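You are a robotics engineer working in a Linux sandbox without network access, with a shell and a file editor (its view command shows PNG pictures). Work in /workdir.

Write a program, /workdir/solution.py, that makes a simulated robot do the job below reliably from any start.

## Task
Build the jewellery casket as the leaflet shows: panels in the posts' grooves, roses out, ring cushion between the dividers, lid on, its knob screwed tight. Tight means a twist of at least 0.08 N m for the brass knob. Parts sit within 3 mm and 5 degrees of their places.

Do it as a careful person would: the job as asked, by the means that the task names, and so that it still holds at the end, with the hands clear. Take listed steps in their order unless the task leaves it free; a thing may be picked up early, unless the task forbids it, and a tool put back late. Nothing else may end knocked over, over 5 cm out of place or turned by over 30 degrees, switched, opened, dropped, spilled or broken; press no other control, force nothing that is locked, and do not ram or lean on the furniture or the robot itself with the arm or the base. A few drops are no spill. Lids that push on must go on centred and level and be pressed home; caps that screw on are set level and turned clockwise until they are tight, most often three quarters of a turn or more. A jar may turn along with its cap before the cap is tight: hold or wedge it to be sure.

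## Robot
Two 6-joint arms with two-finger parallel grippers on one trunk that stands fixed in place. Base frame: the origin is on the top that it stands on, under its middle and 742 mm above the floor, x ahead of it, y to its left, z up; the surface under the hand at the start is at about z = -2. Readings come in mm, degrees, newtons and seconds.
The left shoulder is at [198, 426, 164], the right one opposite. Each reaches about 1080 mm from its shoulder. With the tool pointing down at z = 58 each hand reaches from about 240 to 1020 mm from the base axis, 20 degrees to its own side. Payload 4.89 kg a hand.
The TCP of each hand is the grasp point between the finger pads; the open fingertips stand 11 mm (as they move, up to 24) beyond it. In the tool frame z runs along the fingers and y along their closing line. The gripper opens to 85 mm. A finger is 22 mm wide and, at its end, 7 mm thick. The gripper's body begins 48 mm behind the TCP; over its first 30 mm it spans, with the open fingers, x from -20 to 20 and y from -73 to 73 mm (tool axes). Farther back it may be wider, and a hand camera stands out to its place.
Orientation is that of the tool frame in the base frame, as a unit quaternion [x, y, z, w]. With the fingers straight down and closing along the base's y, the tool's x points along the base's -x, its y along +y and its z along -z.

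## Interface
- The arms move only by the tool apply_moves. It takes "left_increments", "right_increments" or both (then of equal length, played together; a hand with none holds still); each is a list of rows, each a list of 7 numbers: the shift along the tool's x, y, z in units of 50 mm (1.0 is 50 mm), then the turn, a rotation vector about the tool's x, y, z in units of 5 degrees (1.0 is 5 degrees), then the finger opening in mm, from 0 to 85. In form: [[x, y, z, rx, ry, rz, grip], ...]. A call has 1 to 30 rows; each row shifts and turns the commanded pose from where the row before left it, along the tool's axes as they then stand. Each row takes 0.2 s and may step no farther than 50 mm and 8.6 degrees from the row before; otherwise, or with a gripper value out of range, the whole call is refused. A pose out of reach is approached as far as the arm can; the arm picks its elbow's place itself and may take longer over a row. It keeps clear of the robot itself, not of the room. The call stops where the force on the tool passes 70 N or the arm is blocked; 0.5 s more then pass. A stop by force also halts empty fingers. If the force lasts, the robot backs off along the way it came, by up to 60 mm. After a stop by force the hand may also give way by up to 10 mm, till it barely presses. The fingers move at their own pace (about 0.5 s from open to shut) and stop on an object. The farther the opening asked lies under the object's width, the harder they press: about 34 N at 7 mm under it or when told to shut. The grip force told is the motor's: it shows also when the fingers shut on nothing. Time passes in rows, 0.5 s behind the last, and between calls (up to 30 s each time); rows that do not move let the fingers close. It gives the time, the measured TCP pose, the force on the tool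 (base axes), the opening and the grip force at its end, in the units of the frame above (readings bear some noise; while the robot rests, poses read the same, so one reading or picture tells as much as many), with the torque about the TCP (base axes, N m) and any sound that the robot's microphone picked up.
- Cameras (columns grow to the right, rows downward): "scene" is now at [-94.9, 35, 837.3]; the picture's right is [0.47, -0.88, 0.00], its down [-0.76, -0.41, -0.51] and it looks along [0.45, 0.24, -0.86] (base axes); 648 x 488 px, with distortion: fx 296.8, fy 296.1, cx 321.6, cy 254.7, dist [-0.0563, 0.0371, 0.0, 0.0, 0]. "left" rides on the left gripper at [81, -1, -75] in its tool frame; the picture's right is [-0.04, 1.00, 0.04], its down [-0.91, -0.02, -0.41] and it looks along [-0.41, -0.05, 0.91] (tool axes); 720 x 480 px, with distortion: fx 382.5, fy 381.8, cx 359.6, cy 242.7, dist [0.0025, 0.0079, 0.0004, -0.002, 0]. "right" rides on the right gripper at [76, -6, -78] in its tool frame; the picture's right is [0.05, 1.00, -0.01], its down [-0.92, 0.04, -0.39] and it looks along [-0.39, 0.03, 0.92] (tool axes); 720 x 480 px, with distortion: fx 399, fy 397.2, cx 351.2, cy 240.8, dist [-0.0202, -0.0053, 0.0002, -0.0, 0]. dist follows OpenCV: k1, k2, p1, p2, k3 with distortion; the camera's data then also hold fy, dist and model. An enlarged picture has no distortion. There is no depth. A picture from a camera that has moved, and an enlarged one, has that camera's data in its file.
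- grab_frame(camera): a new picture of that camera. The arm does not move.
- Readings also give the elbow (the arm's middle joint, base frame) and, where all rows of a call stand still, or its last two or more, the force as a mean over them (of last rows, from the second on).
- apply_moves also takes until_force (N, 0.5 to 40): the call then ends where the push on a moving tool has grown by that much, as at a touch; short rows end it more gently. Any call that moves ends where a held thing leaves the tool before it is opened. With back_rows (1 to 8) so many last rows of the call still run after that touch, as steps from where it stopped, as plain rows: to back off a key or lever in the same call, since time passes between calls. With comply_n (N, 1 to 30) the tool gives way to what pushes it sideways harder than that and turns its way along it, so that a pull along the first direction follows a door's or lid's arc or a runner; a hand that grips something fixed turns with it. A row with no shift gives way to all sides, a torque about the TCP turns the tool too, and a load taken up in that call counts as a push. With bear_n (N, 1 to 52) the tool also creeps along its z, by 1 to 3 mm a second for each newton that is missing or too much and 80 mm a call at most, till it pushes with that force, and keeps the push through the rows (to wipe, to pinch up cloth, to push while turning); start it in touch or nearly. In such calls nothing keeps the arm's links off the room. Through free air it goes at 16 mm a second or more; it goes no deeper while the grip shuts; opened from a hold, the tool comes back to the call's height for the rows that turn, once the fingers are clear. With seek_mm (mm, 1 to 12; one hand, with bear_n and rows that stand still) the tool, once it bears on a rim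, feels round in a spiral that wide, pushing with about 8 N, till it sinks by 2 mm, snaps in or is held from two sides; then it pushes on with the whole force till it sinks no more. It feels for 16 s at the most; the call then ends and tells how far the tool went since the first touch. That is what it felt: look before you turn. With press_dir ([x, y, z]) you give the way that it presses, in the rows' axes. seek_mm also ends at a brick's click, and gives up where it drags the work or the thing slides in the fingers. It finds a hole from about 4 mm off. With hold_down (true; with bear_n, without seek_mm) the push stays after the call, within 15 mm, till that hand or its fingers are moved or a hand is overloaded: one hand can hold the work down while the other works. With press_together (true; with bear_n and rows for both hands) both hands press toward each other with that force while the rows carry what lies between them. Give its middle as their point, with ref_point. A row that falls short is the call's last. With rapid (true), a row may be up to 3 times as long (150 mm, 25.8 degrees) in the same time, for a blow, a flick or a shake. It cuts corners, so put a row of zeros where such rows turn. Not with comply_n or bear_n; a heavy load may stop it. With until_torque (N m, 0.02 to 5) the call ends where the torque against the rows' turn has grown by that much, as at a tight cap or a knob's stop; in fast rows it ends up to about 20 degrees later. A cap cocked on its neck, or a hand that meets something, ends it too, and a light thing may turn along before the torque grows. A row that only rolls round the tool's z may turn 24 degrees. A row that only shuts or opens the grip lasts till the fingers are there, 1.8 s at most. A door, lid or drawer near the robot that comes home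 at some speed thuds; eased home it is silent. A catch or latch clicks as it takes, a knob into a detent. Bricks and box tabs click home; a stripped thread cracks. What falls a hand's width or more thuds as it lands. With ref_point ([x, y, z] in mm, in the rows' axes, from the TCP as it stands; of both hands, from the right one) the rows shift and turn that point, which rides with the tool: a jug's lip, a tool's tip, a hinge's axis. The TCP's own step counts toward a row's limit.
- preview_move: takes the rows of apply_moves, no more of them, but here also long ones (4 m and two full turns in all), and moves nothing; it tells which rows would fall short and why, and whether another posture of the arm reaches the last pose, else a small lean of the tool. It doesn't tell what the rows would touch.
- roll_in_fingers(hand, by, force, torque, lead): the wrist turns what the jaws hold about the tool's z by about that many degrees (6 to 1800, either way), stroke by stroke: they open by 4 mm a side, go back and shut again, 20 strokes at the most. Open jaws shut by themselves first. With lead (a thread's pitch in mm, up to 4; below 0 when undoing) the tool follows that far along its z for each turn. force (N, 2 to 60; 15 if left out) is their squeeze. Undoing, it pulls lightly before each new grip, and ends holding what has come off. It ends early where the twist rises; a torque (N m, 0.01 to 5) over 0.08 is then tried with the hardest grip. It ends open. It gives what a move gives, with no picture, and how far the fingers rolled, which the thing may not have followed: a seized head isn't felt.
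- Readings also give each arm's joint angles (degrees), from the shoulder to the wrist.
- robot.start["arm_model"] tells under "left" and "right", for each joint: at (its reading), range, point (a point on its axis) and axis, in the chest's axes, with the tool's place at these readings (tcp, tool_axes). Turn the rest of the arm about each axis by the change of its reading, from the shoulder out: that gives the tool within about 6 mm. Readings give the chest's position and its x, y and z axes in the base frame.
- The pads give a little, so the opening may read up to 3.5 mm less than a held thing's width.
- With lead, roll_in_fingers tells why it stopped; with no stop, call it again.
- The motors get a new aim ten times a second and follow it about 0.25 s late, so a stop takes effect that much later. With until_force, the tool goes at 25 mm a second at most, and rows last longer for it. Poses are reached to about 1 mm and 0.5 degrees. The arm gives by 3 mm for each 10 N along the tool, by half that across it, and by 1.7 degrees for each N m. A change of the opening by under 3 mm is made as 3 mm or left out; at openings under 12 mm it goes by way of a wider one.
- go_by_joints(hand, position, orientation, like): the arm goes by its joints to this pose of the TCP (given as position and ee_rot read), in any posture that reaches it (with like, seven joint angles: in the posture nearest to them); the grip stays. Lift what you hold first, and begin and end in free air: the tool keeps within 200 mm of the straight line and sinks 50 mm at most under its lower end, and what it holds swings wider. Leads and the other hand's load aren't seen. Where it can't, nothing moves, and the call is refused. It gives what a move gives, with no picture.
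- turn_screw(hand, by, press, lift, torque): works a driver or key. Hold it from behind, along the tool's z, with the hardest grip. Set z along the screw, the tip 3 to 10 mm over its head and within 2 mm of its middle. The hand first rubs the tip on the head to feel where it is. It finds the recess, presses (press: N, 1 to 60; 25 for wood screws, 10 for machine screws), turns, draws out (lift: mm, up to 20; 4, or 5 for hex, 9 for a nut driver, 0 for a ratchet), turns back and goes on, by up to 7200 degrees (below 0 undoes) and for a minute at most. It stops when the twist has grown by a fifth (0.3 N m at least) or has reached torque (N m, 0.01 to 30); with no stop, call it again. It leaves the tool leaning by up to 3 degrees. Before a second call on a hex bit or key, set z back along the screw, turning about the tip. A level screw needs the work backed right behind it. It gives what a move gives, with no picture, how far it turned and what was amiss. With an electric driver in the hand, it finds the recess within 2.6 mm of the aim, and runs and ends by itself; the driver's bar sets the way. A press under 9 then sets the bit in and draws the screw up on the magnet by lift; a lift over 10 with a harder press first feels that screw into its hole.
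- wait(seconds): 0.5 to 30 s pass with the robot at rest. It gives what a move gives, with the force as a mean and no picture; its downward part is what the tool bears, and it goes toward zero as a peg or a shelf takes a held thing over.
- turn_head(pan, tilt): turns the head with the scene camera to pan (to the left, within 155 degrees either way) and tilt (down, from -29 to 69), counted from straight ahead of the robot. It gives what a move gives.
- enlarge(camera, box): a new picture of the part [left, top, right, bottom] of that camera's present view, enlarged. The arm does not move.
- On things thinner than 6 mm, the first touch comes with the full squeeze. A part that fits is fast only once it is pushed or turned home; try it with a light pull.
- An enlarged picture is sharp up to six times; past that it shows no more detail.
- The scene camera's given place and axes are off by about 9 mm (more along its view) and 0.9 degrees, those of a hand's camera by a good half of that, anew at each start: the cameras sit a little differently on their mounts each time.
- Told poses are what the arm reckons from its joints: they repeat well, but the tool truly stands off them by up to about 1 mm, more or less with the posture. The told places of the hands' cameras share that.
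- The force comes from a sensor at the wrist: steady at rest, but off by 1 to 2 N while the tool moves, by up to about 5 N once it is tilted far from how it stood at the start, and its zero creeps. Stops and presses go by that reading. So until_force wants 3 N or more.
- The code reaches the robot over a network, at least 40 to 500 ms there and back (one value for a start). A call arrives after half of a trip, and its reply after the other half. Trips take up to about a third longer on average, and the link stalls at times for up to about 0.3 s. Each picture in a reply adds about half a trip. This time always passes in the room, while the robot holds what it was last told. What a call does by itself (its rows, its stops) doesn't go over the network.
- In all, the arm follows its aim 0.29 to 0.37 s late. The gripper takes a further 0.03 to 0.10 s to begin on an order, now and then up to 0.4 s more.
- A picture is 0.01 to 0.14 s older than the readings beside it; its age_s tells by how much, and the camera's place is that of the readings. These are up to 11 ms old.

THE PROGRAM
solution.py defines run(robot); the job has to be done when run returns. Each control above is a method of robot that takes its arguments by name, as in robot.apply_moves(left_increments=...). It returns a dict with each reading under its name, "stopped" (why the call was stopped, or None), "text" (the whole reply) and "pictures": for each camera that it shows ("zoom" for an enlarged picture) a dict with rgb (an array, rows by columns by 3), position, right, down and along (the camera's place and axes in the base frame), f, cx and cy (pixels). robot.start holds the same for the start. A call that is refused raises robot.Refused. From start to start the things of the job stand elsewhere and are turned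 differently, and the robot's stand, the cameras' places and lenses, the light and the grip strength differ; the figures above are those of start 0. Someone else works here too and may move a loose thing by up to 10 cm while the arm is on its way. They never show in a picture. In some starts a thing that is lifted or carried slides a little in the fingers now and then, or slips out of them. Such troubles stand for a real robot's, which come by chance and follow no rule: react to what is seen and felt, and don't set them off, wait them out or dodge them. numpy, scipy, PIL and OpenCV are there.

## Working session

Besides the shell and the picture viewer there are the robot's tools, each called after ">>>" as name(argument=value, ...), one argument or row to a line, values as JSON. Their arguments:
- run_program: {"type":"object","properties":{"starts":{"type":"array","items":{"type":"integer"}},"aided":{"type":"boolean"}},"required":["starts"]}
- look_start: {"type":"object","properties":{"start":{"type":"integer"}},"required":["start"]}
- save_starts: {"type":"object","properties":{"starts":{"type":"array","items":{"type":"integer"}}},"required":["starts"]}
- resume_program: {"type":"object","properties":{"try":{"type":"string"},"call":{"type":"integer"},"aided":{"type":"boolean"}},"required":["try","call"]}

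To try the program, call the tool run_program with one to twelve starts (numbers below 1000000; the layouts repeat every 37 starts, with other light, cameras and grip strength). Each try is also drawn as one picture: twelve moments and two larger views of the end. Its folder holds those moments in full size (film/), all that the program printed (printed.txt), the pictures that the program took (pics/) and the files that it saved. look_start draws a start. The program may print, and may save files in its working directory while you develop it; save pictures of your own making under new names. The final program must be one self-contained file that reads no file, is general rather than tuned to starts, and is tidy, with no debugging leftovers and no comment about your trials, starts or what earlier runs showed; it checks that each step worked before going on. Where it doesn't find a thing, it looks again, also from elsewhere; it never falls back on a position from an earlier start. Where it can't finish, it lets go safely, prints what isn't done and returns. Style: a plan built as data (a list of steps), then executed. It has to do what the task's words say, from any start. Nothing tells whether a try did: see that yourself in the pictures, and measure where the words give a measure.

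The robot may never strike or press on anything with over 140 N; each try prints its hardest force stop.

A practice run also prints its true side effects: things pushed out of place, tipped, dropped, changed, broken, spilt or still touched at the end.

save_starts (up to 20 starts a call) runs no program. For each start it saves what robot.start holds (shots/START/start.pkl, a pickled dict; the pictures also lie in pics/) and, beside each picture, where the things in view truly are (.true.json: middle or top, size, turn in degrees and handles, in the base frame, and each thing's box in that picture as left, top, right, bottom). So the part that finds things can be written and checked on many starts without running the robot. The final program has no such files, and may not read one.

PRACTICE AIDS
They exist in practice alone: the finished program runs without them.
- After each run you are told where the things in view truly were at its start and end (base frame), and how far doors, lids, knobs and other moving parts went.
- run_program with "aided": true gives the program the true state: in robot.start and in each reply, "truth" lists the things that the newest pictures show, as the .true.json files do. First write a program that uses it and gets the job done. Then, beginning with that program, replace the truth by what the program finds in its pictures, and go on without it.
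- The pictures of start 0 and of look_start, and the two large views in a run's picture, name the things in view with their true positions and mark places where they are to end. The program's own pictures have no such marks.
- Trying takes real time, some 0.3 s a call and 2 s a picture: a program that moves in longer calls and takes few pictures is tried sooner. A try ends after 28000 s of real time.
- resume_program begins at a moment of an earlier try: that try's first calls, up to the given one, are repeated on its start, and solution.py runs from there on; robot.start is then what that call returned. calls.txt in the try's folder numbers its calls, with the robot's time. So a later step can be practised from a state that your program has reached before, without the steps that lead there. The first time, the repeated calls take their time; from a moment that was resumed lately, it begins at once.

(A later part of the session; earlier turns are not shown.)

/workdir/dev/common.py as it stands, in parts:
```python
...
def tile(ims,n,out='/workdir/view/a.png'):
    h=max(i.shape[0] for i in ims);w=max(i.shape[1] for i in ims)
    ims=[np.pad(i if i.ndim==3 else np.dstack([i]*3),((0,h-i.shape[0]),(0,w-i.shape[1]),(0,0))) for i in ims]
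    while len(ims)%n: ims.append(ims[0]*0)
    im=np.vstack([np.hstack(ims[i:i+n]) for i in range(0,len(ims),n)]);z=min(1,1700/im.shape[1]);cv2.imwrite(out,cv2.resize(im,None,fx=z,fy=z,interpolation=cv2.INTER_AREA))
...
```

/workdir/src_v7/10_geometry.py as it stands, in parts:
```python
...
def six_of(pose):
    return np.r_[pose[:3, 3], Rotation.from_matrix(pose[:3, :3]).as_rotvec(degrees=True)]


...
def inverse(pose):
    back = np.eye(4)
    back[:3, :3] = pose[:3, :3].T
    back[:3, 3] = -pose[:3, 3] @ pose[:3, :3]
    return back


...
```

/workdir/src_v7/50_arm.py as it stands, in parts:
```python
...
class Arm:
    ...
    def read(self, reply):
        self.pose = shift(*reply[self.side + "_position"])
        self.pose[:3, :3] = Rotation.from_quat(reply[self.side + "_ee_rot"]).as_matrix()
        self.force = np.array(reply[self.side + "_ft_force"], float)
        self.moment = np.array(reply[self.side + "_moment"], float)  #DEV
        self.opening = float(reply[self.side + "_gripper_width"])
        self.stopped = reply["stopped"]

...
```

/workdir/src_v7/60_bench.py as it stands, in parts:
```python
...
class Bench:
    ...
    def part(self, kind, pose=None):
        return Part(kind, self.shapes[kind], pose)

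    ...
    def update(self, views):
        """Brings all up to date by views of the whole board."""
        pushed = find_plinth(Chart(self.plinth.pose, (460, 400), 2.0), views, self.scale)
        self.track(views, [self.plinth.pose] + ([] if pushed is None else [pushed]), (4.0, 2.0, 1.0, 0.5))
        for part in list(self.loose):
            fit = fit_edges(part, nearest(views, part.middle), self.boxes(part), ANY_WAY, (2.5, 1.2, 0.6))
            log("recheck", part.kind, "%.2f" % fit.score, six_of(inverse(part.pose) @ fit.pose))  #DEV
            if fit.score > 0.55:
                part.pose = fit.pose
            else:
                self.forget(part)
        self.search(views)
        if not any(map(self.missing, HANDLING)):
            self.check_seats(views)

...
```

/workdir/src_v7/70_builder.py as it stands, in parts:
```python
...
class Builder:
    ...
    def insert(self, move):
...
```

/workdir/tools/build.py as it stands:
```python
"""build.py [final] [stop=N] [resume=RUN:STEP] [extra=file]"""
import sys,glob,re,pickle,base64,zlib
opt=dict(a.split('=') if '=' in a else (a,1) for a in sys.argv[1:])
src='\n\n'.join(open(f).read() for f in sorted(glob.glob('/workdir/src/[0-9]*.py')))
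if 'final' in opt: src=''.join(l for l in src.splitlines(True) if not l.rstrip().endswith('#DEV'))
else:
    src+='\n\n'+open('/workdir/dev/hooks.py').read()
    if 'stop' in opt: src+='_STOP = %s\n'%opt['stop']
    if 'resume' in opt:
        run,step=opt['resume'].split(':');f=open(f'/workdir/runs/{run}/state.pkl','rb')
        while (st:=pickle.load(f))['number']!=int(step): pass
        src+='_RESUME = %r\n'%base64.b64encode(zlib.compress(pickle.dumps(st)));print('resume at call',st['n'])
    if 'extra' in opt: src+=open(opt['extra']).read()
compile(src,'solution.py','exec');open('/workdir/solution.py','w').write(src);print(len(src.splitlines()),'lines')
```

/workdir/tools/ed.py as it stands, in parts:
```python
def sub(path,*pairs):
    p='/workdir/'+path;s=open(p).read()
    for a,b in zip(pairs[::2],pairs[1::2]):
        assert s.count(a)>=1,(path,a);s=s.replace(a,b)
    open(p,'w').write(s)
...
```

```bash
cd /workdir && awk -F'[][ ]' '$2>=700 && $2<=790' runs/018_start28/log.txt | grep -v -E "preview|settle" | cut -c1-170 | head -50; echo; awk -F'[][ ]' '$2>=441 && $2<=520' runs/019_start194/log.txt | grep -E "recheck long|measure long|MOVE|TROUBLE|PECK|hold" | cut -c1-170 | head -20
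```

```text
[701 982] MOVE divider (447.8 216.3 29.3 yaw -130.7 tilt 0.5) pitch 0 cost 1.5 (412.6 251.7 17.4 yaw 139.1 tilt 0.0) True
[709 988] measure plinth 0.83 0.75 [-0.15  0.21 -0.    0.   -0.    0.18] (399.5 236.3 0.4 yaw -130.7 tilt 0.0)
[709 988] measure long panel 0.94 0.94 [ 0.2  -0.25  0.    0.01 -0.   -0.01] (362.8 267.8 17.7 yaw 49.6 tilt 0.2)
[709 988] measure long panel 0.89 0.85 [-0.32 -0.13 -0.02  0.01 -0.02  0.07] (435.6 205.1 17.6 yaw -130.6 tilt 0.2)
[709 988] fitting 0.422 -0.0 0.0 [ 0.5   0.32  0.34  0.52 -0.   -0.   -0.   -0.  ]
[717 996] measure divider 0.69 0.62 [ 3.24 -1.62  3.02 -0.02 -0.01  0.1 ] (444.4 214.9 32.3 yaw -130.6 tilt 0.5)
[717 996] measure divider 0.79 0.79 [-0.    0.01  0.08  0.02  0.01 -0.01] (444.4 214.9 32.4 yaw -130.6 tilt 0.5)
[720 1002] feel 32.0 of 32.1 False 4.0 [-0.1 -0.5 -0.1] [-0.04 -0.06  0.  ] [-0.32  0.2  -0.15 -0.17]
[721 1004] gripped 3.5 [-0.1 -0.6  0.2]
[722 1007] feel -15.7 of -16.0 False 5.0 [-0.3 -0.3 -0.9] [-0.   -0.06  0.  ] [0.27 0.17 0.   0.  ]
[726 1016] feel 3.4 of 43.3 True 3.0 [-0.2 -0.2  0.3] [-0.04  0.03 -0.01] [-0.45  0.19  0.    0.12]
[727 1018] feel 0.0 of 39.9 True 3.5 [-0.1 -0.7  0.6] [-0.1   0.1  -0.02] [-0.45  0.19  0.    0.12]
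[728 1019] feel 0.2 of 39.9 True 4.5 [-0.5 -0.3  0.3] [-0.09  0.01 -0.02] [-0.6   0.32  0.    0.12]
[729 1020] feel 0.4 of 39.7 True 6.0 [-0.7 -0.2  0. ] [-0.08 -0.04 -0.01] [-0.53  0.26  0.22  0.12]
[729 1020] TROUBLE the divider jams on its way down
[730 1022] gripped 3.5 [-0.4 -0.3 -0.3]
[731 1027] feel -65.4 of -64.0 False 6.0 [-0.1  0.2 -1. ] [ 0.01 -0.03 -0.01] [ 0.31 -0.41 -0.11  0.  ]
[736 1036] feel 10.2 of 15.0 True 4.0 [-0.3 -0.1  0.5] [-0.01  0.   -0.01] [ 0.42  0.17 -0.22  0.25]
[737 1037] opened 12.8 [-0.3 -0.3 -0.2]
[738 1040] ==== PLAN 3 find the parts
[783 1078] ==== STEP 16 survey
[783 1078] plinth match 0.466
[783 1078] track 0.72 [ 0.1  -0.38 -0.02  0.01  0.06 -0.19]
[783 1078] recheck lid 0.90 [ 0.02 -0.08 -0.19  0.18 -0.05 -0.02]
[783 1078] recheck cushion 0.72 [ 0.36  0.47  0.22  0.8  -1.05 -0.05]
[783 1078] recheck knob 0.67 [-0.29 -0.03  0.13 -0.33  0.36  2.46]
[783 1078] recheck divider 0.41 [-3.37  0.28 -0.48  3.21  0.06 -0.36]
[783 1078] standing divider match 0.20 fit 0.29 cover 0.51 (542.3 312.4 1.0 yaw -11.4 tilt 0.3)
[783 1078] standing divider match 0.19 fit 0.26 cover 0.63 (526.9 315.4 1.0 yaw -11.3 tilt 0.4)
[783 1078] standing divider match 0.19 fit 0.25 cover 0.63 (495.4 317.7 2.9 yaw -4.7 tilt 0.2)
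[783 1078] standing divider match 0.18 fit 0.15 cover 0.55 (522.9 361.8 3.2 yaw 11.2 tilt 0.1)
[783 1078] standing divider match 0.17 fit 0.24 cover 0.56 (507.7 319.3 0.9 yaw -11.3 tilt 0.4)
[783 1078] standing divider match 0.17 fit 0.24 cover 0.69 (481.6 319.3 2.7 yaw -3.4 tilt 0.1)
[783 1078] standing divider match 0.15 fit 0.18 cover 0.39 (532.3 364.6 4.5 yaw 9.5 tilt 0.1)
[783 1078] standing divider match 0.15 fit 0.20 cover 0.68 (526.3 389.7 -4.4 yaw 10.8 tilt 0.0)
[783 1078] fallen [('divider', 0.67, [528, 376, 13], 95)]
[783 1078] reseat post 0.80
[783 1078] reseat post 0.81
[783 1078] reseat post 0.80
[783 1078] reseat post 0.77
[783 1078] reseat long panel 0.34
[783 1078] reseat long panel 0.82
[783 1078] reseat short panel 0.90
[783 1078] reseat short panel 0.83
[783 1078] reseat divider 0.92
[783 1078] survey ['lid', 'cushion', 'knob', 'divider']
[783 1078] ==== STEP 17 rescue divider

[441 654] recheck long panel 0.56 [ 0.47  0.21  0.58 -0.75 -0.22  0.03]
[444 654] MOVE long panel (622.7 362.7 6.8 yaw -139.6 tilt 0.9) pitch 0 cost 2.1 (400.3 277.4 23.9 yaw 40.5 tilt 0.1) True
[461 681] measure long panel 0.36 0.35 [ 0.07  0.45 -0.05 -0.29  0.02 -0.01] (622.9 362.3 5.8 yaw -139.6 tilt 0.3)
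[461 681] measure long panel 0.37 0.37 [-0.09  0.07 -0.    0.02  0.    0.03] (623.0 362.3 5.8 yaw -139.6 tilt 0.3)
[474 716] measure long panel 0.94 0.94 [-0.49  0.48  0.   -0.   -0.   -0.  ] (401.7 273.9 84.1 yaw 40.4 tilt 0.1)
[474 716] hold [-0.49 -0.48 -0.08 -0.   -0.37  0.  ]
[479 731] PECK [0. 0.] [0. 0.] False [72.09  0.51 -8.12] [-72.92   0.47  -2.64]
[492 752] measure long panel 0.91 0.86 [-0.06 -0.63  0.14 -0.18  0.02  0.02] (400.2 276.6 24.0 yaw 40.5 tilt 0.2)
[497 752] MOVE short panel (593.8 397.0 6.6 yaw -166.4 tilt 0.3) pitch 0 cost 1.4 (374.0 188.2 24.1 yaw 130.5 tilt 0.1) True
```

```bash
cd /workdir && python - <<'EOF'
import sys; sys.path.insert(0,'/workdir/tools')
from ed import *
sub('src/60_bench.py',
'''            log("recheck", part.kind, "%.2f" % fit.score, six_of(inverse(part.pose) @ fit.pose))  #DEV
            if fit.score > 0.55:
''',
'''            log("recheck", part.kind, "%.2f %.2f" % (fit.score, fit.ends), six_of(inverse(part.pose) @ fit.pose))  #DEV
            if fit.score > 0.55 and fit.ends > 0.75 * fit.score:
''')
EOF
cd dev && python - <<'EOF'
from common import *
ims=[]
for n,k in ((209,(-14,-6)),(219,(-22,-6)),(220,(-14,-6))):
    fs=sorted(glob.glob(f'/workdir/runs/027_start{n}/pics/*_zoom.png'),key=lambda f:int(f.split('/')[-1].split('_')[0]))
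    for f in fs[k[0]:k[1]]+fs[-2:]:
        im=(255*(cv2.imread(f)/255.)**.7).astype(np.uint8);cv2.putText(im,f'{n} '+f.split('/')[-1],(5,35),0,1.2,(0,255,255),2);ims.append(im)
tile(ims,6)
EOF
```

```text
(no output)
```

View /workdir/view/a.png

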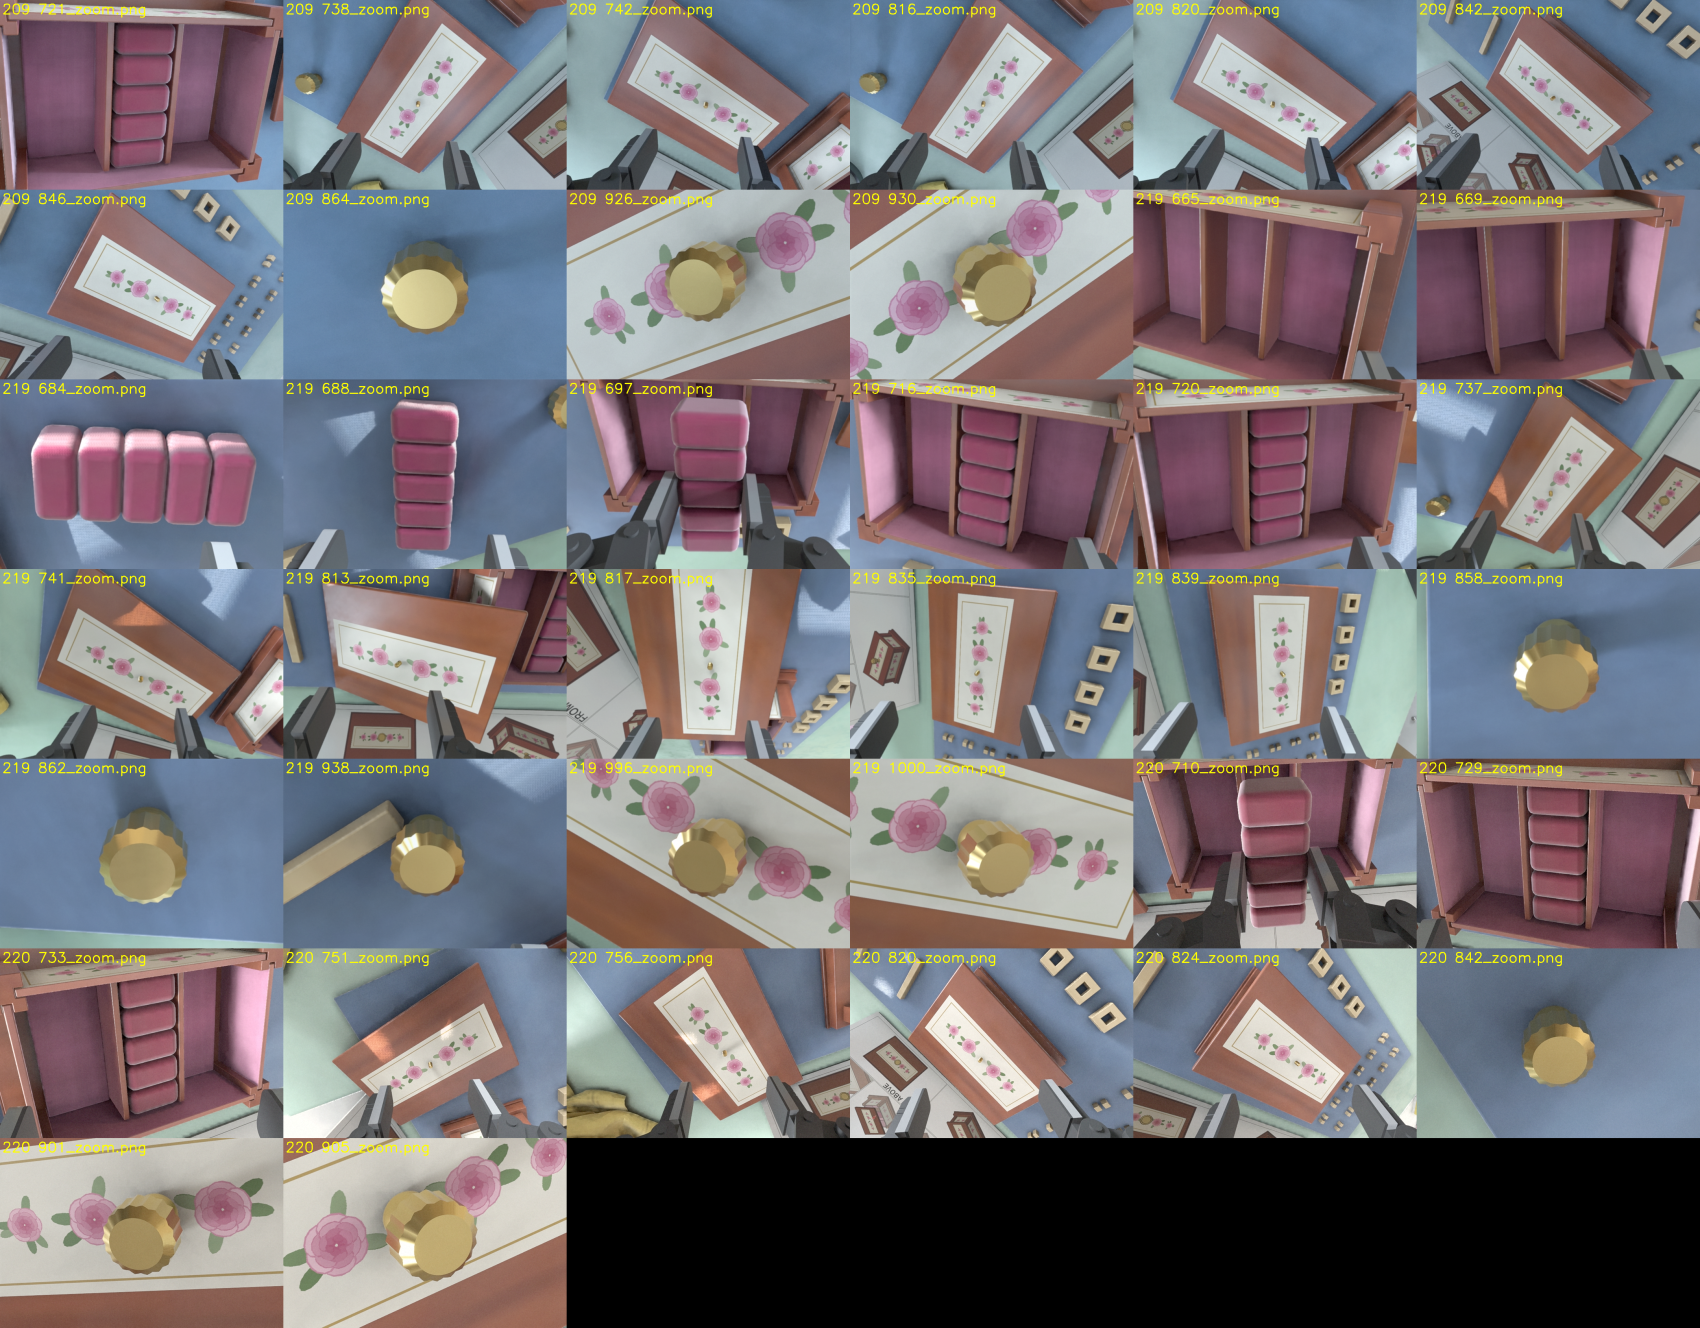

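```bash
cd /workdir && cp solution.py solution_027_final.py.txt && python tools/build.py
```

```text
2277 lines
```

>>> run_program(
  starts=[221,222,223,224,225,226,227,228,229,230,231,205],
)

```text
start 221: the program ran to its end; ended at 1551 s after 938 calls; force stops 0; side effects: none; picture: runs/028_start221/film.png
truly, at the start (base frame, mm): corner post middle [375.0, 427.0, 37.0], turned 142.0 degrees; corner post middle [339.0, 389.0, 37.0], turned -37.0 degrees; corner post middle [304.0, 351.0, 37.0], turned 38.0 degrees; corner post middle [252.0, 266.0, 36.0], turned 38.0 degrees; long rose panel middle [605.0, 419.0, 30.0], turned 47.0 degrees; long rose panel middle [623.0, 393.0, 30.0], turned 52.0 degrees; short rose panel middle [505.0, 513.0, 30.0], turned 12.0 degrees; short rose panel middle [578.0, 456.0, 30.0], turned 10.0 degrees; divider middle [471.0, 545.0, 22.0], turned 47.0 degrees; divider middle [538.0, 482.0, 22.0], turned 47.0 degrees; ring cushion middle [203.0, 207.0, 20.0], turned 164.0 degrees; casket lid middle [300.0, 88.0, 24.0], turned 130.0 degrees; brass knob middle [123.0, 140.0, 18.0], turned -3.0 degrees; casket leaflet middle [605.0, 121.0, 128.0], turned -132.0 degrees; casket plinth middle [427.0, 271.0, 17.0], turned -133.0 degrees; blue work board middle [398.0, 298.0, 7.0], turned -133.0 degrees
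truly, at the end (base frame, mm): corner post middle [333.0, 249.0, 42.0], turned -42.0 degrees; corner post middle [410.0, 176.0, 42.0], turned 47.0 degrees; short rose panel middle [371.0, 213.0, 48.0], turned -44.0 degrees; casket lid middle [425.0, 271.0, 78.0], turned -135.0 degrees; brass knob middle [425.0, 271.0, 93.0], turned 165.0 degrees; casket plinth middle [427.0, 272.0, 17.0], turned -133.0 degrees; blue work board middle [398.0, 298.0, 7.0], turned -133.0 degrees; casket leaflet middle [605.0, 121.0, 128.0], turned -132.0 degrees
stand the posts in the plinth: the arm stopped: stopped in row 6 (left hand): the held thing left the tool; the commanded pose is now the measured one
The casket is built.

start 222: the program ran to its end; ended at 1314 s after 786 calls; force stops 0; side effects: none; picture: runs/028_start222/film.png
truly, at the start (base frame, mm): corner post middle [342.0, 489.0, 38.0], turned 52.0 degrees; corner post middle [330.0, 432.0, 39.0], turned 60.0 degrees; corner post middle [297.0, 392.0, 39.0], turned -129.0 degrees; corner post middle [265.0, 352.0, 39.0], turned -30.0 degrees; long rose panel middle [597.0, 463.0, 32.0], turned 50.0 degrees; long rose panel middle [646.0, 444.0, 32.0], turned 61.0 degrees; short rose panel middle [496.0, 534.0, 32.0], turned 55.0 degrees; short rose panel middle [457.0, 583.0, 32.0], turned 51.0 degrees; divider middle [557.0, 508.0, 24.0], turned 51.0 degrees; divider middle [486.0, 566.0, 24.0], turned 51.0 degrees; ring cushion middle [197.0, 246.0, 22.0], turned 62.0 degrees; casket lid middle [303.0, 126.0, 28.0], turned 51.0 degrees; brass knob middle [158.0, 167.0, 20.0], turned 116.0 degrees; casket leaflet middle [625.0, 180.0, 131.0], turned -128.0 degrees; yellow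 shorts middle [189.0, -118.0, 31.0], its own corners (two of the hem, then the upper outer ends) [[149.0, -153.0, -1.0], [244.0, -224.0, 0.0], [323.0, -148.0, 2.0], [224.0, -33.0, 1.0]], the middle of its top edge [260.0, -155.0, 0.0], 18% lying open; casket plinth middle [425.0, 321.0, 19.0], turned -129.0 degrees
truly, at the end (base frame, mm): corner post middle [335.0, 293.0, 44.0], turned -39.0 degrees; corner post middle [415.0, 227.0, 44.0], turned 50.0 degrees; short rose panel middle [374.0, 261.0, 50.0], turned -39.0 degrees; casket lid middle [425.0, 322.0, 80.0], turned 49.0 degrees; brass knob middle [425.0, 322.0, 95.0], turned -153.0 degrees; casket plinth middle [425.0, 321.0, 19.0], turned -129.0 degrees; blue work board middle [394.0, 346.0, 9.0], turned -129.0 degrees; casket leaflet middle [625.0, 180.0, 131.0], turned -128.0 degrees
The casket is built.

start 223: the program ran to its end; ended at 1585 s after 1057 calls; force stops 0; side effects: none; picture: runs/028_start223/film.png
truly, at the start (base frame, mm): corner post middle [273.0, 421.0, 31.0], turned 45.0 degrees; corner post middle [226.0, 364.0, 32.0], turned 126.0 degrees; corner post middle [192.0, 330.0, 32.0], turned 37.0 degrees; corner post middle [111.0, 295.0, 31.0], turned 98.0 degrees; long rose panel middle [474.0, 387.0, 25.0], turned -134.0 degrees; long rose panel middle [528.0, 349.0, 25.0], turned 51.0 degrees; short rose panel middle [382.0, 476.0, 25.0], turned 11.0 degrees; short rose panel middle [423.0, 415.0, 25.0], turned 49.0 degrees; divider middle [339.0, 521.0, 18.0], turned 55.0 degrees; divider middle [413.0, 447.0, 18.0], turned 46.0 degrees; ring cushion middle [96.0, 198.0, 16.0], turned -69.0 degrees; casket lid middle [190.0, 86.0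, 22.0], turned 43.0 degrees; brass knob middle [58.0, 112.0, 14.0], turned -154.0 degrees; casket leaflet middle [487.0, 86.0, 127.0], turned -133.0 degrees; earring box middle [478.0, 894.0, 2.0], turned -152.0 degrees; casket plinth middle [305.0, 253.0, 13.0], turned -134.0 degrees
truly, at the end (base frame, mm): corner post middle [219.0, 233.0, 37.0], turned -43.0 degrees; corner post middle [322.0, 339.0, 37.0], turned -134.0 degrees; short rose panel middle [253.0, 199.0, 42.0], turned -45.0 degrees; casket lid middle [306.0, 251.0, 70.0], turned 43.0 degrees; brass knob middle [306.0, 251.0, 84.0], turned -30.0 degrees; casket plinth middle [305.0, 252.0, 13.0], turned -134.0 degrees; blue work board middle [279.0, 279.0, 4.0], turned -134.0 degrees; casket leaflet middle [487.0, 86.0, 127.0], turned -133.0 degrees
The casket is built.

start 224: the program ran to its end; ended at 1323 s after 767 calls; force stops 0; side effects: none; picture: runs/028_start224/film.png
truly, at the start (base frame, mm): corner post middle [410.0, 531.0, 37.0], turned -133.0 degrees; corner post middle [345.0, 414.0, 38.0], turned -133.0 degrees; corner post middle [312.0, 378.0, 38.0], turned 47.0 degrees; corner post middle [234.0, 300.0, 37.0], turned 41.0 degrees; long rose panel middle [595.0, 442.0, 32.0], turned 47.0 degrees; long rose panel middle [627.0, 413.0, 32.0], turned 47.0 degrees; short rose panel middle [469.0, 560.0, 32.0], turned 11.0 degrees; short rose panel middle [501.0, 531.0, 32.0], turned 47.0 degrees; divider middle [532.0, 501.0, 24.0], turned 47.0 degrees; divider middle [569.0, 457.0, 24.0], turned 47.0 degrees; ring cushion middle [191.0, 256.0, 22.0], turned -110.0 degrees; casket lid middle [300.0, 134.0, 28.0], turned 39.0 degrees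; brass knob middle [157.0, 184.0, 21.0], turned 36.0 degrees; casket leaflet middle [648.0, 197.0, 132.0], turned -132.0 degrees; casket plinth middle [428.0, 303.0, 20.0], turned -133.0 degrees; yellow shorts middle [165.0, -122.0, 33.0], its own corners (two of the hem, then the upper outer ends) [[124.0, -154.0, 1.0], [213.0, -230.0, 1.0], [297.0, -161.0, 3.0], [206.0, -39.0, 3.0]], the middle of its top edge [234.0, -163.0, 1.0], 18% lying open
truly, at the end (base frame, mm): corner post middle [412.0, 214.0, 43.0], turned 47.0 degrees; corner post middle [341.0, 282.0, 43.0], turned -43.0 degrees; short rose panel middle [376.0, 248.0, 49.0], turned -44.0 degrees; casket lid middle [428.0, 303.0, 77.0], turned 45.0 degrees; brass knob middle [428.0, 303.0, 91.0], turned 0.0 degrees; casket plinth middle [428.0, 303.0, 20.0], turned -133.0 degrees; blue work board middle [401.0, 328.0, 10.0], turned -133.0 degrees; casket leaflet middle [648.0, 197.0, 132.0], turned -132.0 degrees
The casket is built.

start 225: the program ran to its end; ended at 1531 s after 944 calls; force stops 0; side effects: none; picture: runs/028_start225/film.png
truly, at the start (base frame, mm): corner post middle [415.0, 496.0, 36.0], turned -41.0 degrees; corner post middle [333.0, 401.0, 37.0], turned -134.0 degrees; corner post middle [265.0, 331.0, 37.0], turned -134.0 degrees; long rose panel middle [583.0, 424.0, 30.0], turned -134.0 degrees; long rose panel middle [614.0, 393.0, 30.0], turned 46.0 degrees; short rose panel middle [491.0, 514.0, 30.0], turned 74.0 degrees; short rose panel middle [552.0, 454.0, 30.0], turned 46.0 degrees; divider middle [460.0, 544.0, 23.0], turned 46.0 degrees; divider middle [538.0, 474.0, 23.0], turned 55.0 degrees; ring cushion middle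 [181.0, 254.0, 21.0], turned -39.0 degrees; casket lid middle [285.0, 122.0, 26.0], turned 53.0 degrees; brass knob middle [160.0, 165.0, 19.0], turned -69.0 degrees; casket leaflet middle [558.0, 104.0, 131.0], turned -135.0 degrees; casket plinth middle [413.0, 288.0, 18.0], turned -134.0 degrees; blue work board middle [386.0, 315.0, 9.0], turned -134.0 degrees
truly, at the end (base frame, mm): corner post middle [326.0, 270.0, 41.0], turned -45.0 degrees; corner post middle [395.0, 201.0, 41.0], turned 46.0 degrees; short rose panel middle [360.0, 236.0, 47.0], turned -45.0 degrees; casket lid middle [414.0, 289.0, 75.0], turned 44.0 degrees; brass knob middle [414.0, 289.0, 90.0], turned -78.0 degrees; casket plinth middle [413.0, 289.0, 18.0], turned -135.0 degrees; blue work board middle [386.0, 315.0, 9.0], turned -134.0 degrees; casket leaflet middle [558.0, 104.0, 131.0], turned -135.0 degrees
start the knob on its stud: the fingers did not close on the knob
The casket is built.

start 226: the program ran to its end; ended at 1256 s after 991 calls; force stops 0; side effects: none; picture: runs/028_start226/film.png
truly, at the start (base frame, mm): corner post middle [333.0, 437.0, 35.0], turned 43.0 degrees; corner post middle [248.0, 346.0, 35.0], turned 140.0 degrees; corner post middle [215.0, 316.0, 35.0], turned 140.0 degrees; corner post middle [172.0, 268.0, 35.0], turned -151.0 degrees; long rose panel middle [528.0, 355.0, 29.0], turned 43.0 degrees; long rose panel middle [575.0, 312.0, 29.0], turned 53.0 degrees; short rose panel middle [499.0, 386.0, 29.0], turned -175.0 degrees; short rose panel middle [441.0, 449.0, 29.0], turned 80.0 degrees; divider middle [412.0, 481.0, 22.0], turned 43.0 degrees; divider middle [470.0, 418.0, 22.0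], turned 43.0 degrees; ring cushion middle [152.0, 173.0, 20.0], turned 76.0 degrees; casket lid middle [222.0, 72.0, 26.0], turned 40.0 degrees; brass knob middle [52.0, 144.0, 18.0], turned -178.0 degrees; casket leaflet middle [481.0, 24.0, 130.0], turned -135.0 degrees; casket plinth middle [352.0, 229.0, 17.0], turned -137.0 degrees; blue work board middle [326.0, 257.0, 8.0], turned -137.0 degrees
truly, at the end (base frame, mm): corner post middle [263.0, 215.0, 41.0], turned -47.0 degrees; short rose panel middle [296.0, 179.0, 46.0], turned -48.0 degrees; casket lid middle [350.0, 229.0, 75.0], turned 40.0 degrees; brass knob middle [350.0, 229.0, 89.0], turned -45.0 degrees; casket plinth middle [351.0, 229.0, 17.0], turned -137.0 degrees; blue work board middle [326.0, 257.0, 8.0], turned -137.0 degrees; casket leaflet middle [481.0, 24.0, 130.0], turned -135.0 degrees
The casket is built.

start 227: the program ran to its end; ended at 1573 s after 838 calls; force stops 0; side effects: none; picture: runs/028_start227/film.png
truly, at the start (base frame, mm): corner post middle [415.0, 459.0, 36.0], turned -139.0 degrees; corner post middle [378.0, 427.0, 36.0], turned -139.0 degrees; corner post middle [331.0, 416.0, 35.0], turned 128.0 degrees; corner post middle [301.0, 313.0, 35.0], turned -103.0 degrees; long rose panel middle [627.0, 405.0, 29.0], turned 46.0 degrees; long rose panel middle [656.0, 399.0, 29.0], turned 41.0 degrees; short rose panel middle [543.0, 528.0, 29.0], turned -139.0 degrees; short rose panel middle [540.0, 557.0, 29.0], turned -144.0 degrees; divider middle [600.0, 463.0, 22.0], turned -138.0 degrees; divider middle [571.0, 495.0, 22.0], turned -139.0 degrees; ring cushion middle [216.0, 283.0, 20.0], turned -77.0 degrees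; casket lid middle [315.0, 141.0, 26.0], turned -79.0 degrees; brass knob middle [143.0, 209.0, 18.0], turned 38.0 degrees; casket leaflet middle [636.0, 146.0, 130.0], turned -138.0 degrees; casket plinth middle [449.0, 310.0, 17.0], turned -139.0 degrees; blue work board middle [425.0, 338.0, 8.0], turned -139.0 degrees
truly, at the end (base frame, mm): corner post middle [425.0, 223.0, 41.0], turned 41.0 degrees; corner post middle [360.0, 298.0, 41.0], turned -49.0 degrees; short rose panel middle [392.0, 261.0, 46.0], turned -49.0 degrees; casket lid middle [448.0, 309.0, 75.0], turned 39.0 degrees; brass knob middle [448.0, 309.0, 89.0], turned 87.0 degrees; casket plinth middle [449.0, 310.0, 17.0], turned -139.0 degrees; blue work board middle [425.0, 338.0, 8.0], turned -139.0 degrees; casket leaflet middle [636.0, 146.0, 130.0], turned -138.0 degrees
The casket is built.

start 228: the program ran to its end; ended at 530 s after 378 calls; force stops 0; side effects: none; picture: runs/028_start228/film.png
truly, at the start (base frame, mm): corner post middle [347.0, 411.0, 35.0], turned 51.0 degrees; corner post middle [315.0, 372.0, 35.0], turned -129.0 degrees; corner post middle [283.0, 333.0, 35.0], turned -120.0 degrees; corner post middle [259.0, 263.0, 34.0], turned 85.0 degrees; long rose panel middle [583.0, 405.0, 28.0], turned 43.0 degrees; long rose panel middle [606.0, 391.0, 28.0], turned 51.0 degrees; short rose panel middle [436.0, 538.0, 28.0], turned -99.0 degrees; short rose panel middle [468.0, 504.0, 28.0], turned 51.0 degrees; divider middle [502.0, 476.0, 21.0], turned 51.0 degrees; divider middle [537.0, 447.0, 21.0], turned 78.0 degrees; ring cushion middle [212.0, 186.0, 19.0], turned 126.0 degrees; casket lid middle [289.0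, 72.0, 25.0], turned 51.0 degrees; brass knob middle [101.0, 117.0, 17.0], turned -138.0 degrees; blue work board middle [378.0, 288.0, 6.0], turned -129.0 degrees; casket plinth middle [408.0, 264.0, 16.0], turned -129.0 degrees; casket leaflet middle [545.0, 64.0, 128.0], turned -129.0 degrees
truly, at the end (base frame, mm): corner post middle [347.0, 411.0, 35.0], turned 51.0 degrees; corner post middle [315.0, 372.0, 35.0], turned -129.0 degrees; corner post middle [283.0, 333.0, 35.0], turned -120.0 degrees; corner post middle [259.0, 263.0, 34.0], turned 85.0 degrees; short rose panel middle [436.0, 538.0, 28.0], turned -99.0 degrees; short rose panel middle [468.0, 504.0, 28.0], turned 51.0 degrees; divider middle [502.0, 476.0, 21.0], turned 51.0 degrees; ring cushion middle [212.0, 186.0, 19.0], turned 126.0 degrees; casket lid middle [289.0, 72.0, 25.0], turned 51.0 degrees; brass knob middle [101.0, 117.0, 17.0], turned -138.0 degrees; yellow shorts middle [173.0, -177.0, 29.0], its own corners (two of the hem, then the upper outer ends) [[134.0, -211.0, -3.0], [228.0, -282.0, -3.0], [307.0, -207.0, -1.0], [209.0, -91.0, -1.0]], the middle of its top edge [244.0, -213.0, -3.0], 18% lying open; casket leaflet middle [545.0, 64.0, 128.0], turned -129.0 degrees; casket plinth middle [408.0, 264.0, 16.0], turned -129.0 degrees; blue work board middle [378.0, 288.0, 6.0], turned -129.0 degrees
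find the work board: the pictures of the lid do not agree
find the work board: the pictures of the lid do not agree
find the work board: the pictures of the lid do not agree
find the work board: the pictures of the lid do not agree
find the work board: the pictures of the lid do not agree
find the work board: the pictures of the lid do not agree
find the work board: the pictures of the lid do not agree
find the work board: the pictures of the lid do not agree
Not done: find the work board; find the parts; stand up what lies; stand the posts in the plinth; slide the long panels into the grooves, roses out; slide the short panels into the grooves, roses out; stand the dividers in the lining; lay the ring cushion between the dividers; put the lid on; start the knob on its stud; screw the knob tight

start 229: the program ran to its end; ended at 1423 s after 856 calls; force stops 0; side effects: none; picture: runs/028_start229/film.png
truly, at the start (base frame, mm): corner post middle [422.0, 438.0, 36.0], turned 25.0 degrees; corner post middle [413.0, 396.0, 37.0], turned -136.0 degrees; corner post middle [339.0, 379.0, 16.0], turned -1.0 degrees; corner post middle [283.0, 312.0, 36.0], turned 74.0 degrees; long rose panel middle [665.0, 413.0, 30.0], turned 44.0 degrees; long rose panel middle [693.0, 404.0, 30.0], turned 41.0 degrees; short rose panel middle [617.0, 478.0, 30.0], turned 7.0 degrees; short rose panel middle [647.0, 430.0, 30.0], turned 43.0 degrees; divider middle [546.0, 544.0, 23.0], turned 77.0 degrees; divider middle [574.0, 506.0, 23.0], turned 44.0 degrees; ring cushion middle [257.0, 223.0, 21.0], turned 28.0 degrees; casket lid middle [375.0, 98.0, 27.0], turned 48.0 degrees; brass knob middle [225.0, 147.0, 19.0], turned 135.0 degrees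; casket leaflet middle [671.0, 136.0, 131.0], turned -134.0 degrees; blue work board middle [465.0, 308.0, 9.0], turned -136.0 degrees; casket plinth middle [491.0, 281.0, 18.0], turned -136.0 degrees
truly, at the end (base frame, mm): corner post middle [403.0, 264.0, 42.0], turned -46.0 degrees; corner post middle [471.0, 193.0, 42.0], turned 44.0 degrees; short rose panel middle [436.0, 229.0, 47.0], turned -47.0 degrees; casket lid middle [491.0, 281.0, 76.0], turned 43.0 degrees; brass knob middle [491.0, 281.0, 90.0], turned 113.0 degrees; casket plinth middle [491.0, 281.0, 18.0], turned -136.0 degrees; blue work board middle [465.0, 308.0, 9.0], turned -136.0 degrees; casket leaflet middle [671.0, 136.0, 131.0], turned -134.0 degrees
The casket is built.

start 230: the program ran to its end; ended at 1480 s after 917 calls; force stops 0; side effects: none; picture: runs/028_start230/film.png
truly, at the start (base frame, mm): corner post middle [321.0, 402.0, 37.0], turned -98.0 degrees; corner post middle [281.0, 339.0, 38.0], turned -148.0 degrees; corner post middle [245.0, 307.0, 38.0], turned 32.0 degrees; corner post middle [209.0, 275.0, 38.0], turned 41.0 degrees; long rose panel middle [534.0, 321.0, 31.0], turned 45.0 degrees; long rose panel middle [558.0, 283.0, 31.0], turned 45.0 degrees; short rose panel middle [449.0, 412.0, 31.0], turned 48.0 degrees; short rose panel middle [501.0, 374.0, 31.0], turned 41.0 degrees; divider middle [406.0, 469.0, 24.0], turned -173.0 degrees; divider middle [493.0, 400.0, 24.0], turned -132.0 degrees; ring cushion middle [139.0, 171.0, 22.0], turned 37.0 degrees; casket lid middle [219.0, 63.0, 28.0], turned 36.0 degrees; brass knob middle [78.0, 131.0, 20.0], turned -139.0 degrees; casket leaflet middle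 [518.0, 53.0, 132.0], turned -135.0 degrees; casket plinth middle [351.0, 222.0, 19.0], turned -139.0 degrees; blue work board middle [327.0, 250.0, 10.0], turned -139.0 degrees
truly, at the end (base frame, mm): corner post middle [264.0, 209.0, 42.0], turned -49.0 degrees; short rose panel middle [295.0, 173.0, 48.0], turned -50.0 degrees; casket lid middle [351.0, 221.0, 76.0], turned 40.0 degrees; brass knob middle [351.0, 221.0, 90.0], turned 130.0 degrees; casket plinth middle [351.0, 221.0, 19.0], turned -139.0 degrees; blue work board middle [327.0, 250.0, 10.0], turned -139.0 degrees; casket leaflet middle [518.0, 53.0, 132.0], turned -135.0 degrees
slide the long panels into the grooves, roses out: the long panel jams on its way down
The casket is built.

start 231: the program ran to its end; ended at 1338 s after 788 calls; force stops 0; side effects: none; picture: runs/028_start231/film.png
truly, at the start (base frame, mm): corner post middle [425.0, 418.0, 37.0], turned 60.0 degrees; corner post middle [361.0, 363.0, 38.0], turned 140.0 degrees; corner post middle [323.0, 331.0, 38.0], turned 40.0 degrees; corner post middle [261.0, 281.0, 37.0], turned 92.0 degrees; long rose panel middle [623.0, 363.0, 31.0], turned 40.0 degrees; long rose panel middle [652.0, 329.0, 31.0], turned 40.0 degrees; short rose panel middle [507.0, 500.0, 31.0], turned -140.0 degrees; short rose panel middle [594.0, 398.0, 31.0], turned 14.0 degrees; divider middle [548.0, 450.0, 23.0], turned 29.0 degrees; divider middle [565.0, 432.0, 23.0], turned -140.0 degrees; ring cushion middle [212.0, 215.0, 21.0], turned -147.0 degrees; casket lid middle [284.0, 82.0, 27.0], turned 30.0 degrees; brass knob middle [145.0, 134.0, 19.0], turned -26.0 degrees; casket leaflet middle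 [568.0, 45.0, 130.0], turned -142.0 degrees; casket plinth middle [434.0, 239.0, 18.0], turned -140.0 degrees; blue work board middle [409.0, 269.0, 9.0], turned -140.0 degrees
truly, at the end (base frame, mm): corner post middle [408.0, 149.0, 43.0], turned 40.0 degrees; corner post middle [342.0, 227.0, 43.0], turned -48.0 degrees; short rose panel middle [375.0, 189.0, 48.0], turned -50.0 degrees; casket lid middle [434.0, 239.0, 78.0], turned 39.0 degrees; brass knob middle [434.0, 239.0, 93.0], turned -122.0 degrees; casket plinth middle [434.0, 239.0, 18.0], turned -140.0 degrees; blue work board middle [409.0, 269.0, 9.0], turned -140.0 degrees; casket leaflet middle [568.0, 45.0, 130.0], turned -142.0 degrees
The casket is built.

start 205: the program ran to its end; ended at 1807 s after 1515 calls; force stops 0; side effects: none; picture: runs/028_start205/film.png
truly, at the start (base frame, mm): corner post middle [339.0, 411.0, 37.0], turned 155.0 degrees; corner post middle [285.0, 362.0, 38.0], turned -129.0 degrees; corner post middle [244.0, 315.0, 33.0], turned 51.0 degrees; corner post middle [230.0, 228.0, 37.0], turned -75.0 degrees; long rose panel middle [533.0, 407.0, 31.0], turned 51.0 degrees; long rose panel middle [567.0, 379.0, 31.0], turned -129.0 degrees; short rose panel middle [394.0, 537.0, 31.0], turned 47.0 degrees; short rose panel middle [410.0, 485.0, 31.0], turned 35.0 degrees; divider middle [449.0, 455.0, 24.0], turned 23.0 degrees; divider middle [500.0, 434.0, 24.0], turned 51.0 degrees; ring cushion middle [152.0, 200.0, 22.0], turned -94.0 degrees; casket lid middle [260.0, 70.0, 28.0], turned 47.0 degrees; brass knob middle [71.0, 118.0, 20.0], turned 35.0 degrees; casket leaflet middle [564.0, 134.0, 132.0], turned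 -130.0 degrees; casket plinth middle [375.0, 256.0, 19.0], turned -129.0 degrees; blue work board middle [346.0, 280.0, 10.0], turned -129.0 degrees
truly, at the end (base frame, mm): corner post middle [365.0, 167.0, 43.0], turned 50.0 degrees; corner post middle [290.0, 230.0, 43.0], turned -40.0 degrees; corner post middle [461.0, 283.0, 43.0], turned 142.0 degrees; corner post middle [386.0, 346.0, 43.0], turned -130.0 degrees; long rose panel middle [414.0, 226.0, 48.0], turned 50.0 degrees; long rose panel middle [338.0, 288.0, 48.0], turned -130.0 degrees; short rose panel middle [423.0, 315.0, 48.0], turned 140.0 degrees; short rose panel middle [327.0, 199.0, 48.0], turned -39.0 degrees; divider middle [365.0, 243.0, 40.0], turned -40.0 degrees; divider middle [386.0, 270.0, 40.0], turned -40.0 degrees; ring cushion middle [171.0, 145.0, 22.0], turned 110.0 degrees; casket lid middle [260.0, 70.0, 28.0], turned 47.0 degrees; brass knob middle [71.0, 118.0, 20.0], turned 35.0 degrees; casket plinth middle [375.0, 257.0, 19.0], turned -130.0 degrees; blue work board middle [346.0, 280.0, 10.0], turned -129.0 degrees; casket leaflet middle [564.0, 134.0, 132.0], turned -130.0 degrees
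lay the ring cushion between the dividers: the arm stopped: stopped in row 7 (left hand): the held thing left the tool; the commanded pose is now the measured one
stand up what lies: the cushion is not where it was thought to be
stand the dividers in the lining: no divider stands ready
stand up what lies: the fingers did not close on the divider
stand the dividers in the lining: no divider stands ready
stand the dividers in the lining: no divider stands ready
stand the dividers in the lining: no divider stands ready
stand the dividers in the lining: no divider stands ready
stand the dividers in the lining: no divider stands ready
stand the dividers in the lining: no divider stands ready
stand the dividers in the lining: no divider stands ready
Not done: stand the dividers in the lining; lay the ring cushion between the dividers; put the lid on; start the knob on its stud; screw the knob tight
```

```bash
cd /workdir && grep -E "calibration|inlay|board" runs/028_start228/log.txt | cut -c1-220 | head -34; grep -h calibration runs/028_start228/log.txt | cut -c1-230; echo; for f in runs/0{18,19,26,28}*/log.txt; do grep -h calibration $f | head -1 | sed 's/.*\[\([^]]*\)\]$/\1/' | python -c "
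import sys
v=[float(x) for x in sys.stdin.read().split()]
print('%.2f/%.2f'%(max(v),sorted(v)[len(v)//2]),end=' ') if v else 0"; done
```

```text
[2 4] ==== PLAN 2 find the work board
[5 8] board match 0.65 (375.2 292.4 4.5 yaw 50.0 tilt 0.0)
[11 14] board (402.5 264.3 4.5 yaw -130.0 tilt 0.0) (280.6 67.6 14.4 yaw -130.0 tilt 0.0)
[14 19] inlay 1.028 0.99 (287.5 65.3 8.0 yaw -129.5 tilt 0.3)
[17 22] inlay 1.028 0.985 (282.6 62.8 7.9 yaw -129.3 tilt 0.6)
[20 26] inlay 0.999 0.996 (285.6 67.9 17.4 yaw -129.6 tilt 0.4)
[23 30] inlay 1.028 0.987 (287.1 65.7 12.5 yaw -129.5 tilt 0.2)
[26 33] inlay 1.028 0.977 (286.6 66.5 9.8 yaw -129.5 tilt 0.4)
[29 36] inlay 1.028 0.988 (287.7 65.1 11.2 yaw -129.5 tilt 0.1)
[32 40] inlay 1.028 0.981 (286.2 65.5 12.4 yaw -129.8 tilt 0.2)
[35 44] inlay 1.028 0.985 (288.1 66.8 8.3 yaw -129.3 tilt 0.2)
[38 48] inlay 1.028 0.972 (282.8 71.3 11.0 yaw -129.5 tilt 0.9)
[41 53] inlay 1.028 0.995 (285.1 78.4 9.8 yaw -129.3 tilt 0.9)
[44 60] inlay 1.028 0.996 (294.5 66.7 11.1 yaw -129.4 tilt 0.5)
[47 64] inlay 1.028 0.997 (297.4 73.4 10.0 yaw -129.5 tilt 0.5)
[47 64] calibration [ 6.78 -4.07  7.49 -0.85 -0.04 -0.36] (289.6 72.1 13.9 yaw -129.1 tilt 0.7) 0.981 [0.27 0.23 0.32 0.31 0.35 0.27 1.25 1.09 0.19 0.39 0.26 0.3 ]
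[52 72] board match 0.561 (370.0 285.6 4.5 yaw 52.0 tilt 0.0)
[58 80] board (402.0 263.2 4.5 yaw -130.0 tilt 0.0) (282.0 68.8 14.4 yaw -130.0 tilt 0.0)
[61 84] inlay 1.028 0.992 (287.5 65.3 8.2 yaw -129.5 tilt 0.3)
[64 88] inlay 0.999 0.988 (282.8 67.6 16.6 yaw -129.4 tilt 0.6)
[67 92] inlay 1.028 0.994 (289.7 67.2 9.2 yaw -129.6 tilt 0.6)
[70 95] inlay 1.028 0.99 (287.0 66.0 12.7 yaw -129.6 tilt 0.3)
[73 99] inlay 1.028 0.981 (286.6 66.5 10.0 yaw -129.5 tilt 0.3)
[76 102] inlay 1.028 0.988 (287.7 65.1 11.0 yaw -129.5 tilt 0.1)
[79 106] inlay 1.028 0.986 (286.0 65.8 12.4 yaw -129.8 tilt 0.1)
[82 110] inlay 0.999 0.986 (284.8 66.5 15.1 yaw -129.3 tilt 0.1)
[85 114] inlay 1.028 0.969 (282.8 71.3 11.0 yaw -129.5 tilt 0.8)
[88 118] inlay 1.028 0.993 (284.9 78.1 9.9 yaw -129.3 tilt 0.9)
[91 125] inlay 1.028 0.997 (294.6 66.6 11.2 yaw -129.4 tilt 0.5)
[94 130] inlay 1.028 0.984 (297.4 73.3 10.1 yaw -129.5 tilt 0.5)
[94 130] calibration [ 6.61 -4.02  6.84 -0.83 -0.01 -0.45] (289.6 72.2 13.7 yaw -129.0 tilt 0.7) 0.984 [0.16 0.26 0.34 0.18 0.33 0.28 1.45 1.28 0.19 0.4  0.35 0.35]
[100 141] board match 0.569 (376.9 296.1 4.5 yaw 50.0 tilt 0.0)
[106 148] board (401.9 262.1 4.5 yaw -130.0 tilt 0.0) (279.6 69.7 14.4 yaw -130.0 tilt 0.0)
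[109 153] inlay 1.028 0.991 (287.8 65.4 8.2 yaw -129.5 tilt 0.3)
[47 64] calibration [ 6.78 -4.07  7.49 -0.85 -0.04 -0.36] (289.6 72.1 13.9 yaw -129.1 tilt 0.7) 0.981 [0.27 0.23 0.32 0.31 0.35 0.27 1.25 1.09 0.19 0.39 0.26 0.3 ]
[94 130] calibration [ 6.61 -4.02  6.84 -0.83 -0.01 -0.45] (289.6 72.2 13.7 yaw -129.0 tilt 0.7) 0.984 [0.16 0.26 0.34 0.18 0.33 0.28 1.45 1.28 0.19 0.4  0.35 0.35]
[142 198] calibration [ 6.82 -4.04  6.86 -0.85 -0.06 -0.33] (289.6 72.2 14.0 yaw -129.1 tilt 0.7) 0.983 [0.18 0.26 0.37 0.24 0.39 0.21 1.51 1.11 0.21 0.35 0.3  0.33]
[189 264] calibration [ 6.95 -3.8   6.38 -0.78 -0.09 -0.38] (289.6 72.1 13.8 yaw -129.1 tilt 0.6) 0.986 [0.17 0.22 0.27 0.34 0.28 0.27 1.48 1.31 0.23 0.38 0.29 0.35]
[236 330] calibration [ 6.92 -3.83  6.95 -0.74 -0.09 -0.36] (289.6 72.2 13.4 yaw -129.1 tilt 0.7) 0.985 [0.15 0.26 0.32 0.19 0.3  0.28 1.44 1.16 0.25 0.38 0.15 0.33]
[283 395] calibration [ 6.9  -3.33  6.05 -0.71 -0.08 -0.38] (289.6 72.2 14.2 yaw -129.1 tilt 0.6) 0.986 [0.21 0.24 0.31 0.3  0.19 0.26 1.4  1.4  0.19 0.4  0.13 0.32]
[330 461] calibration [ 6.85 -3.52  6.91 -0.74 -0.08 -0.41] (289.5 72.1 14.0 yaw -129.0 tilt 0.6) 0.983 [0.2  0.27 0.34 0.22 0.24 0.34 1.21 1.31 0.3  0.39 0.25 0.3 ]
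[378 529] calibration [ 7.03 -3.52  6.29 -0.73 -0.09 -0.38] (289.7 72.2 13.9 yaw -129.1 tilt 0.6) 0.986 [0.17 0.21 0.4  0.25 0.26 0.31 1.47 1.34 0.2  0.38 0.15 0.21]

0.46/0.18 0.37/0.18 0.42/0.31 0.42/0.17 0.21/0.12 0.29/0.15 0.23/0.15 0.34/0.23 0.34/0.24 0.36/0.22 0.29/0.21 0.37/0.22 0.37/0.17 0.19/0.16 0.37/0.19 0.32/0.21 0.22/0.12 0.35/0.24 0.39/0.27 0.30/0.20 0.25/0.16 0.50/0.19 0.32/0.20 0.38/0.17 0.19/0.11 0.39/0.17 0.26/0.16 0.27/0.17 0.33/0.21 0.55/0.26 0.47/0.28 0.38/0.26 0.22/0.13 0.42/0.28 0.23/0.16 0.30/0.18 0.57/0.22 0.54/0.29 0.28/0.18 0.20/0.16 0.27/0.19 0.37/0.21 0.18/0.12 0.62/0.21 1.25/0.31 0.45/0.17 0.34/0.21 0.29/0.21 
```

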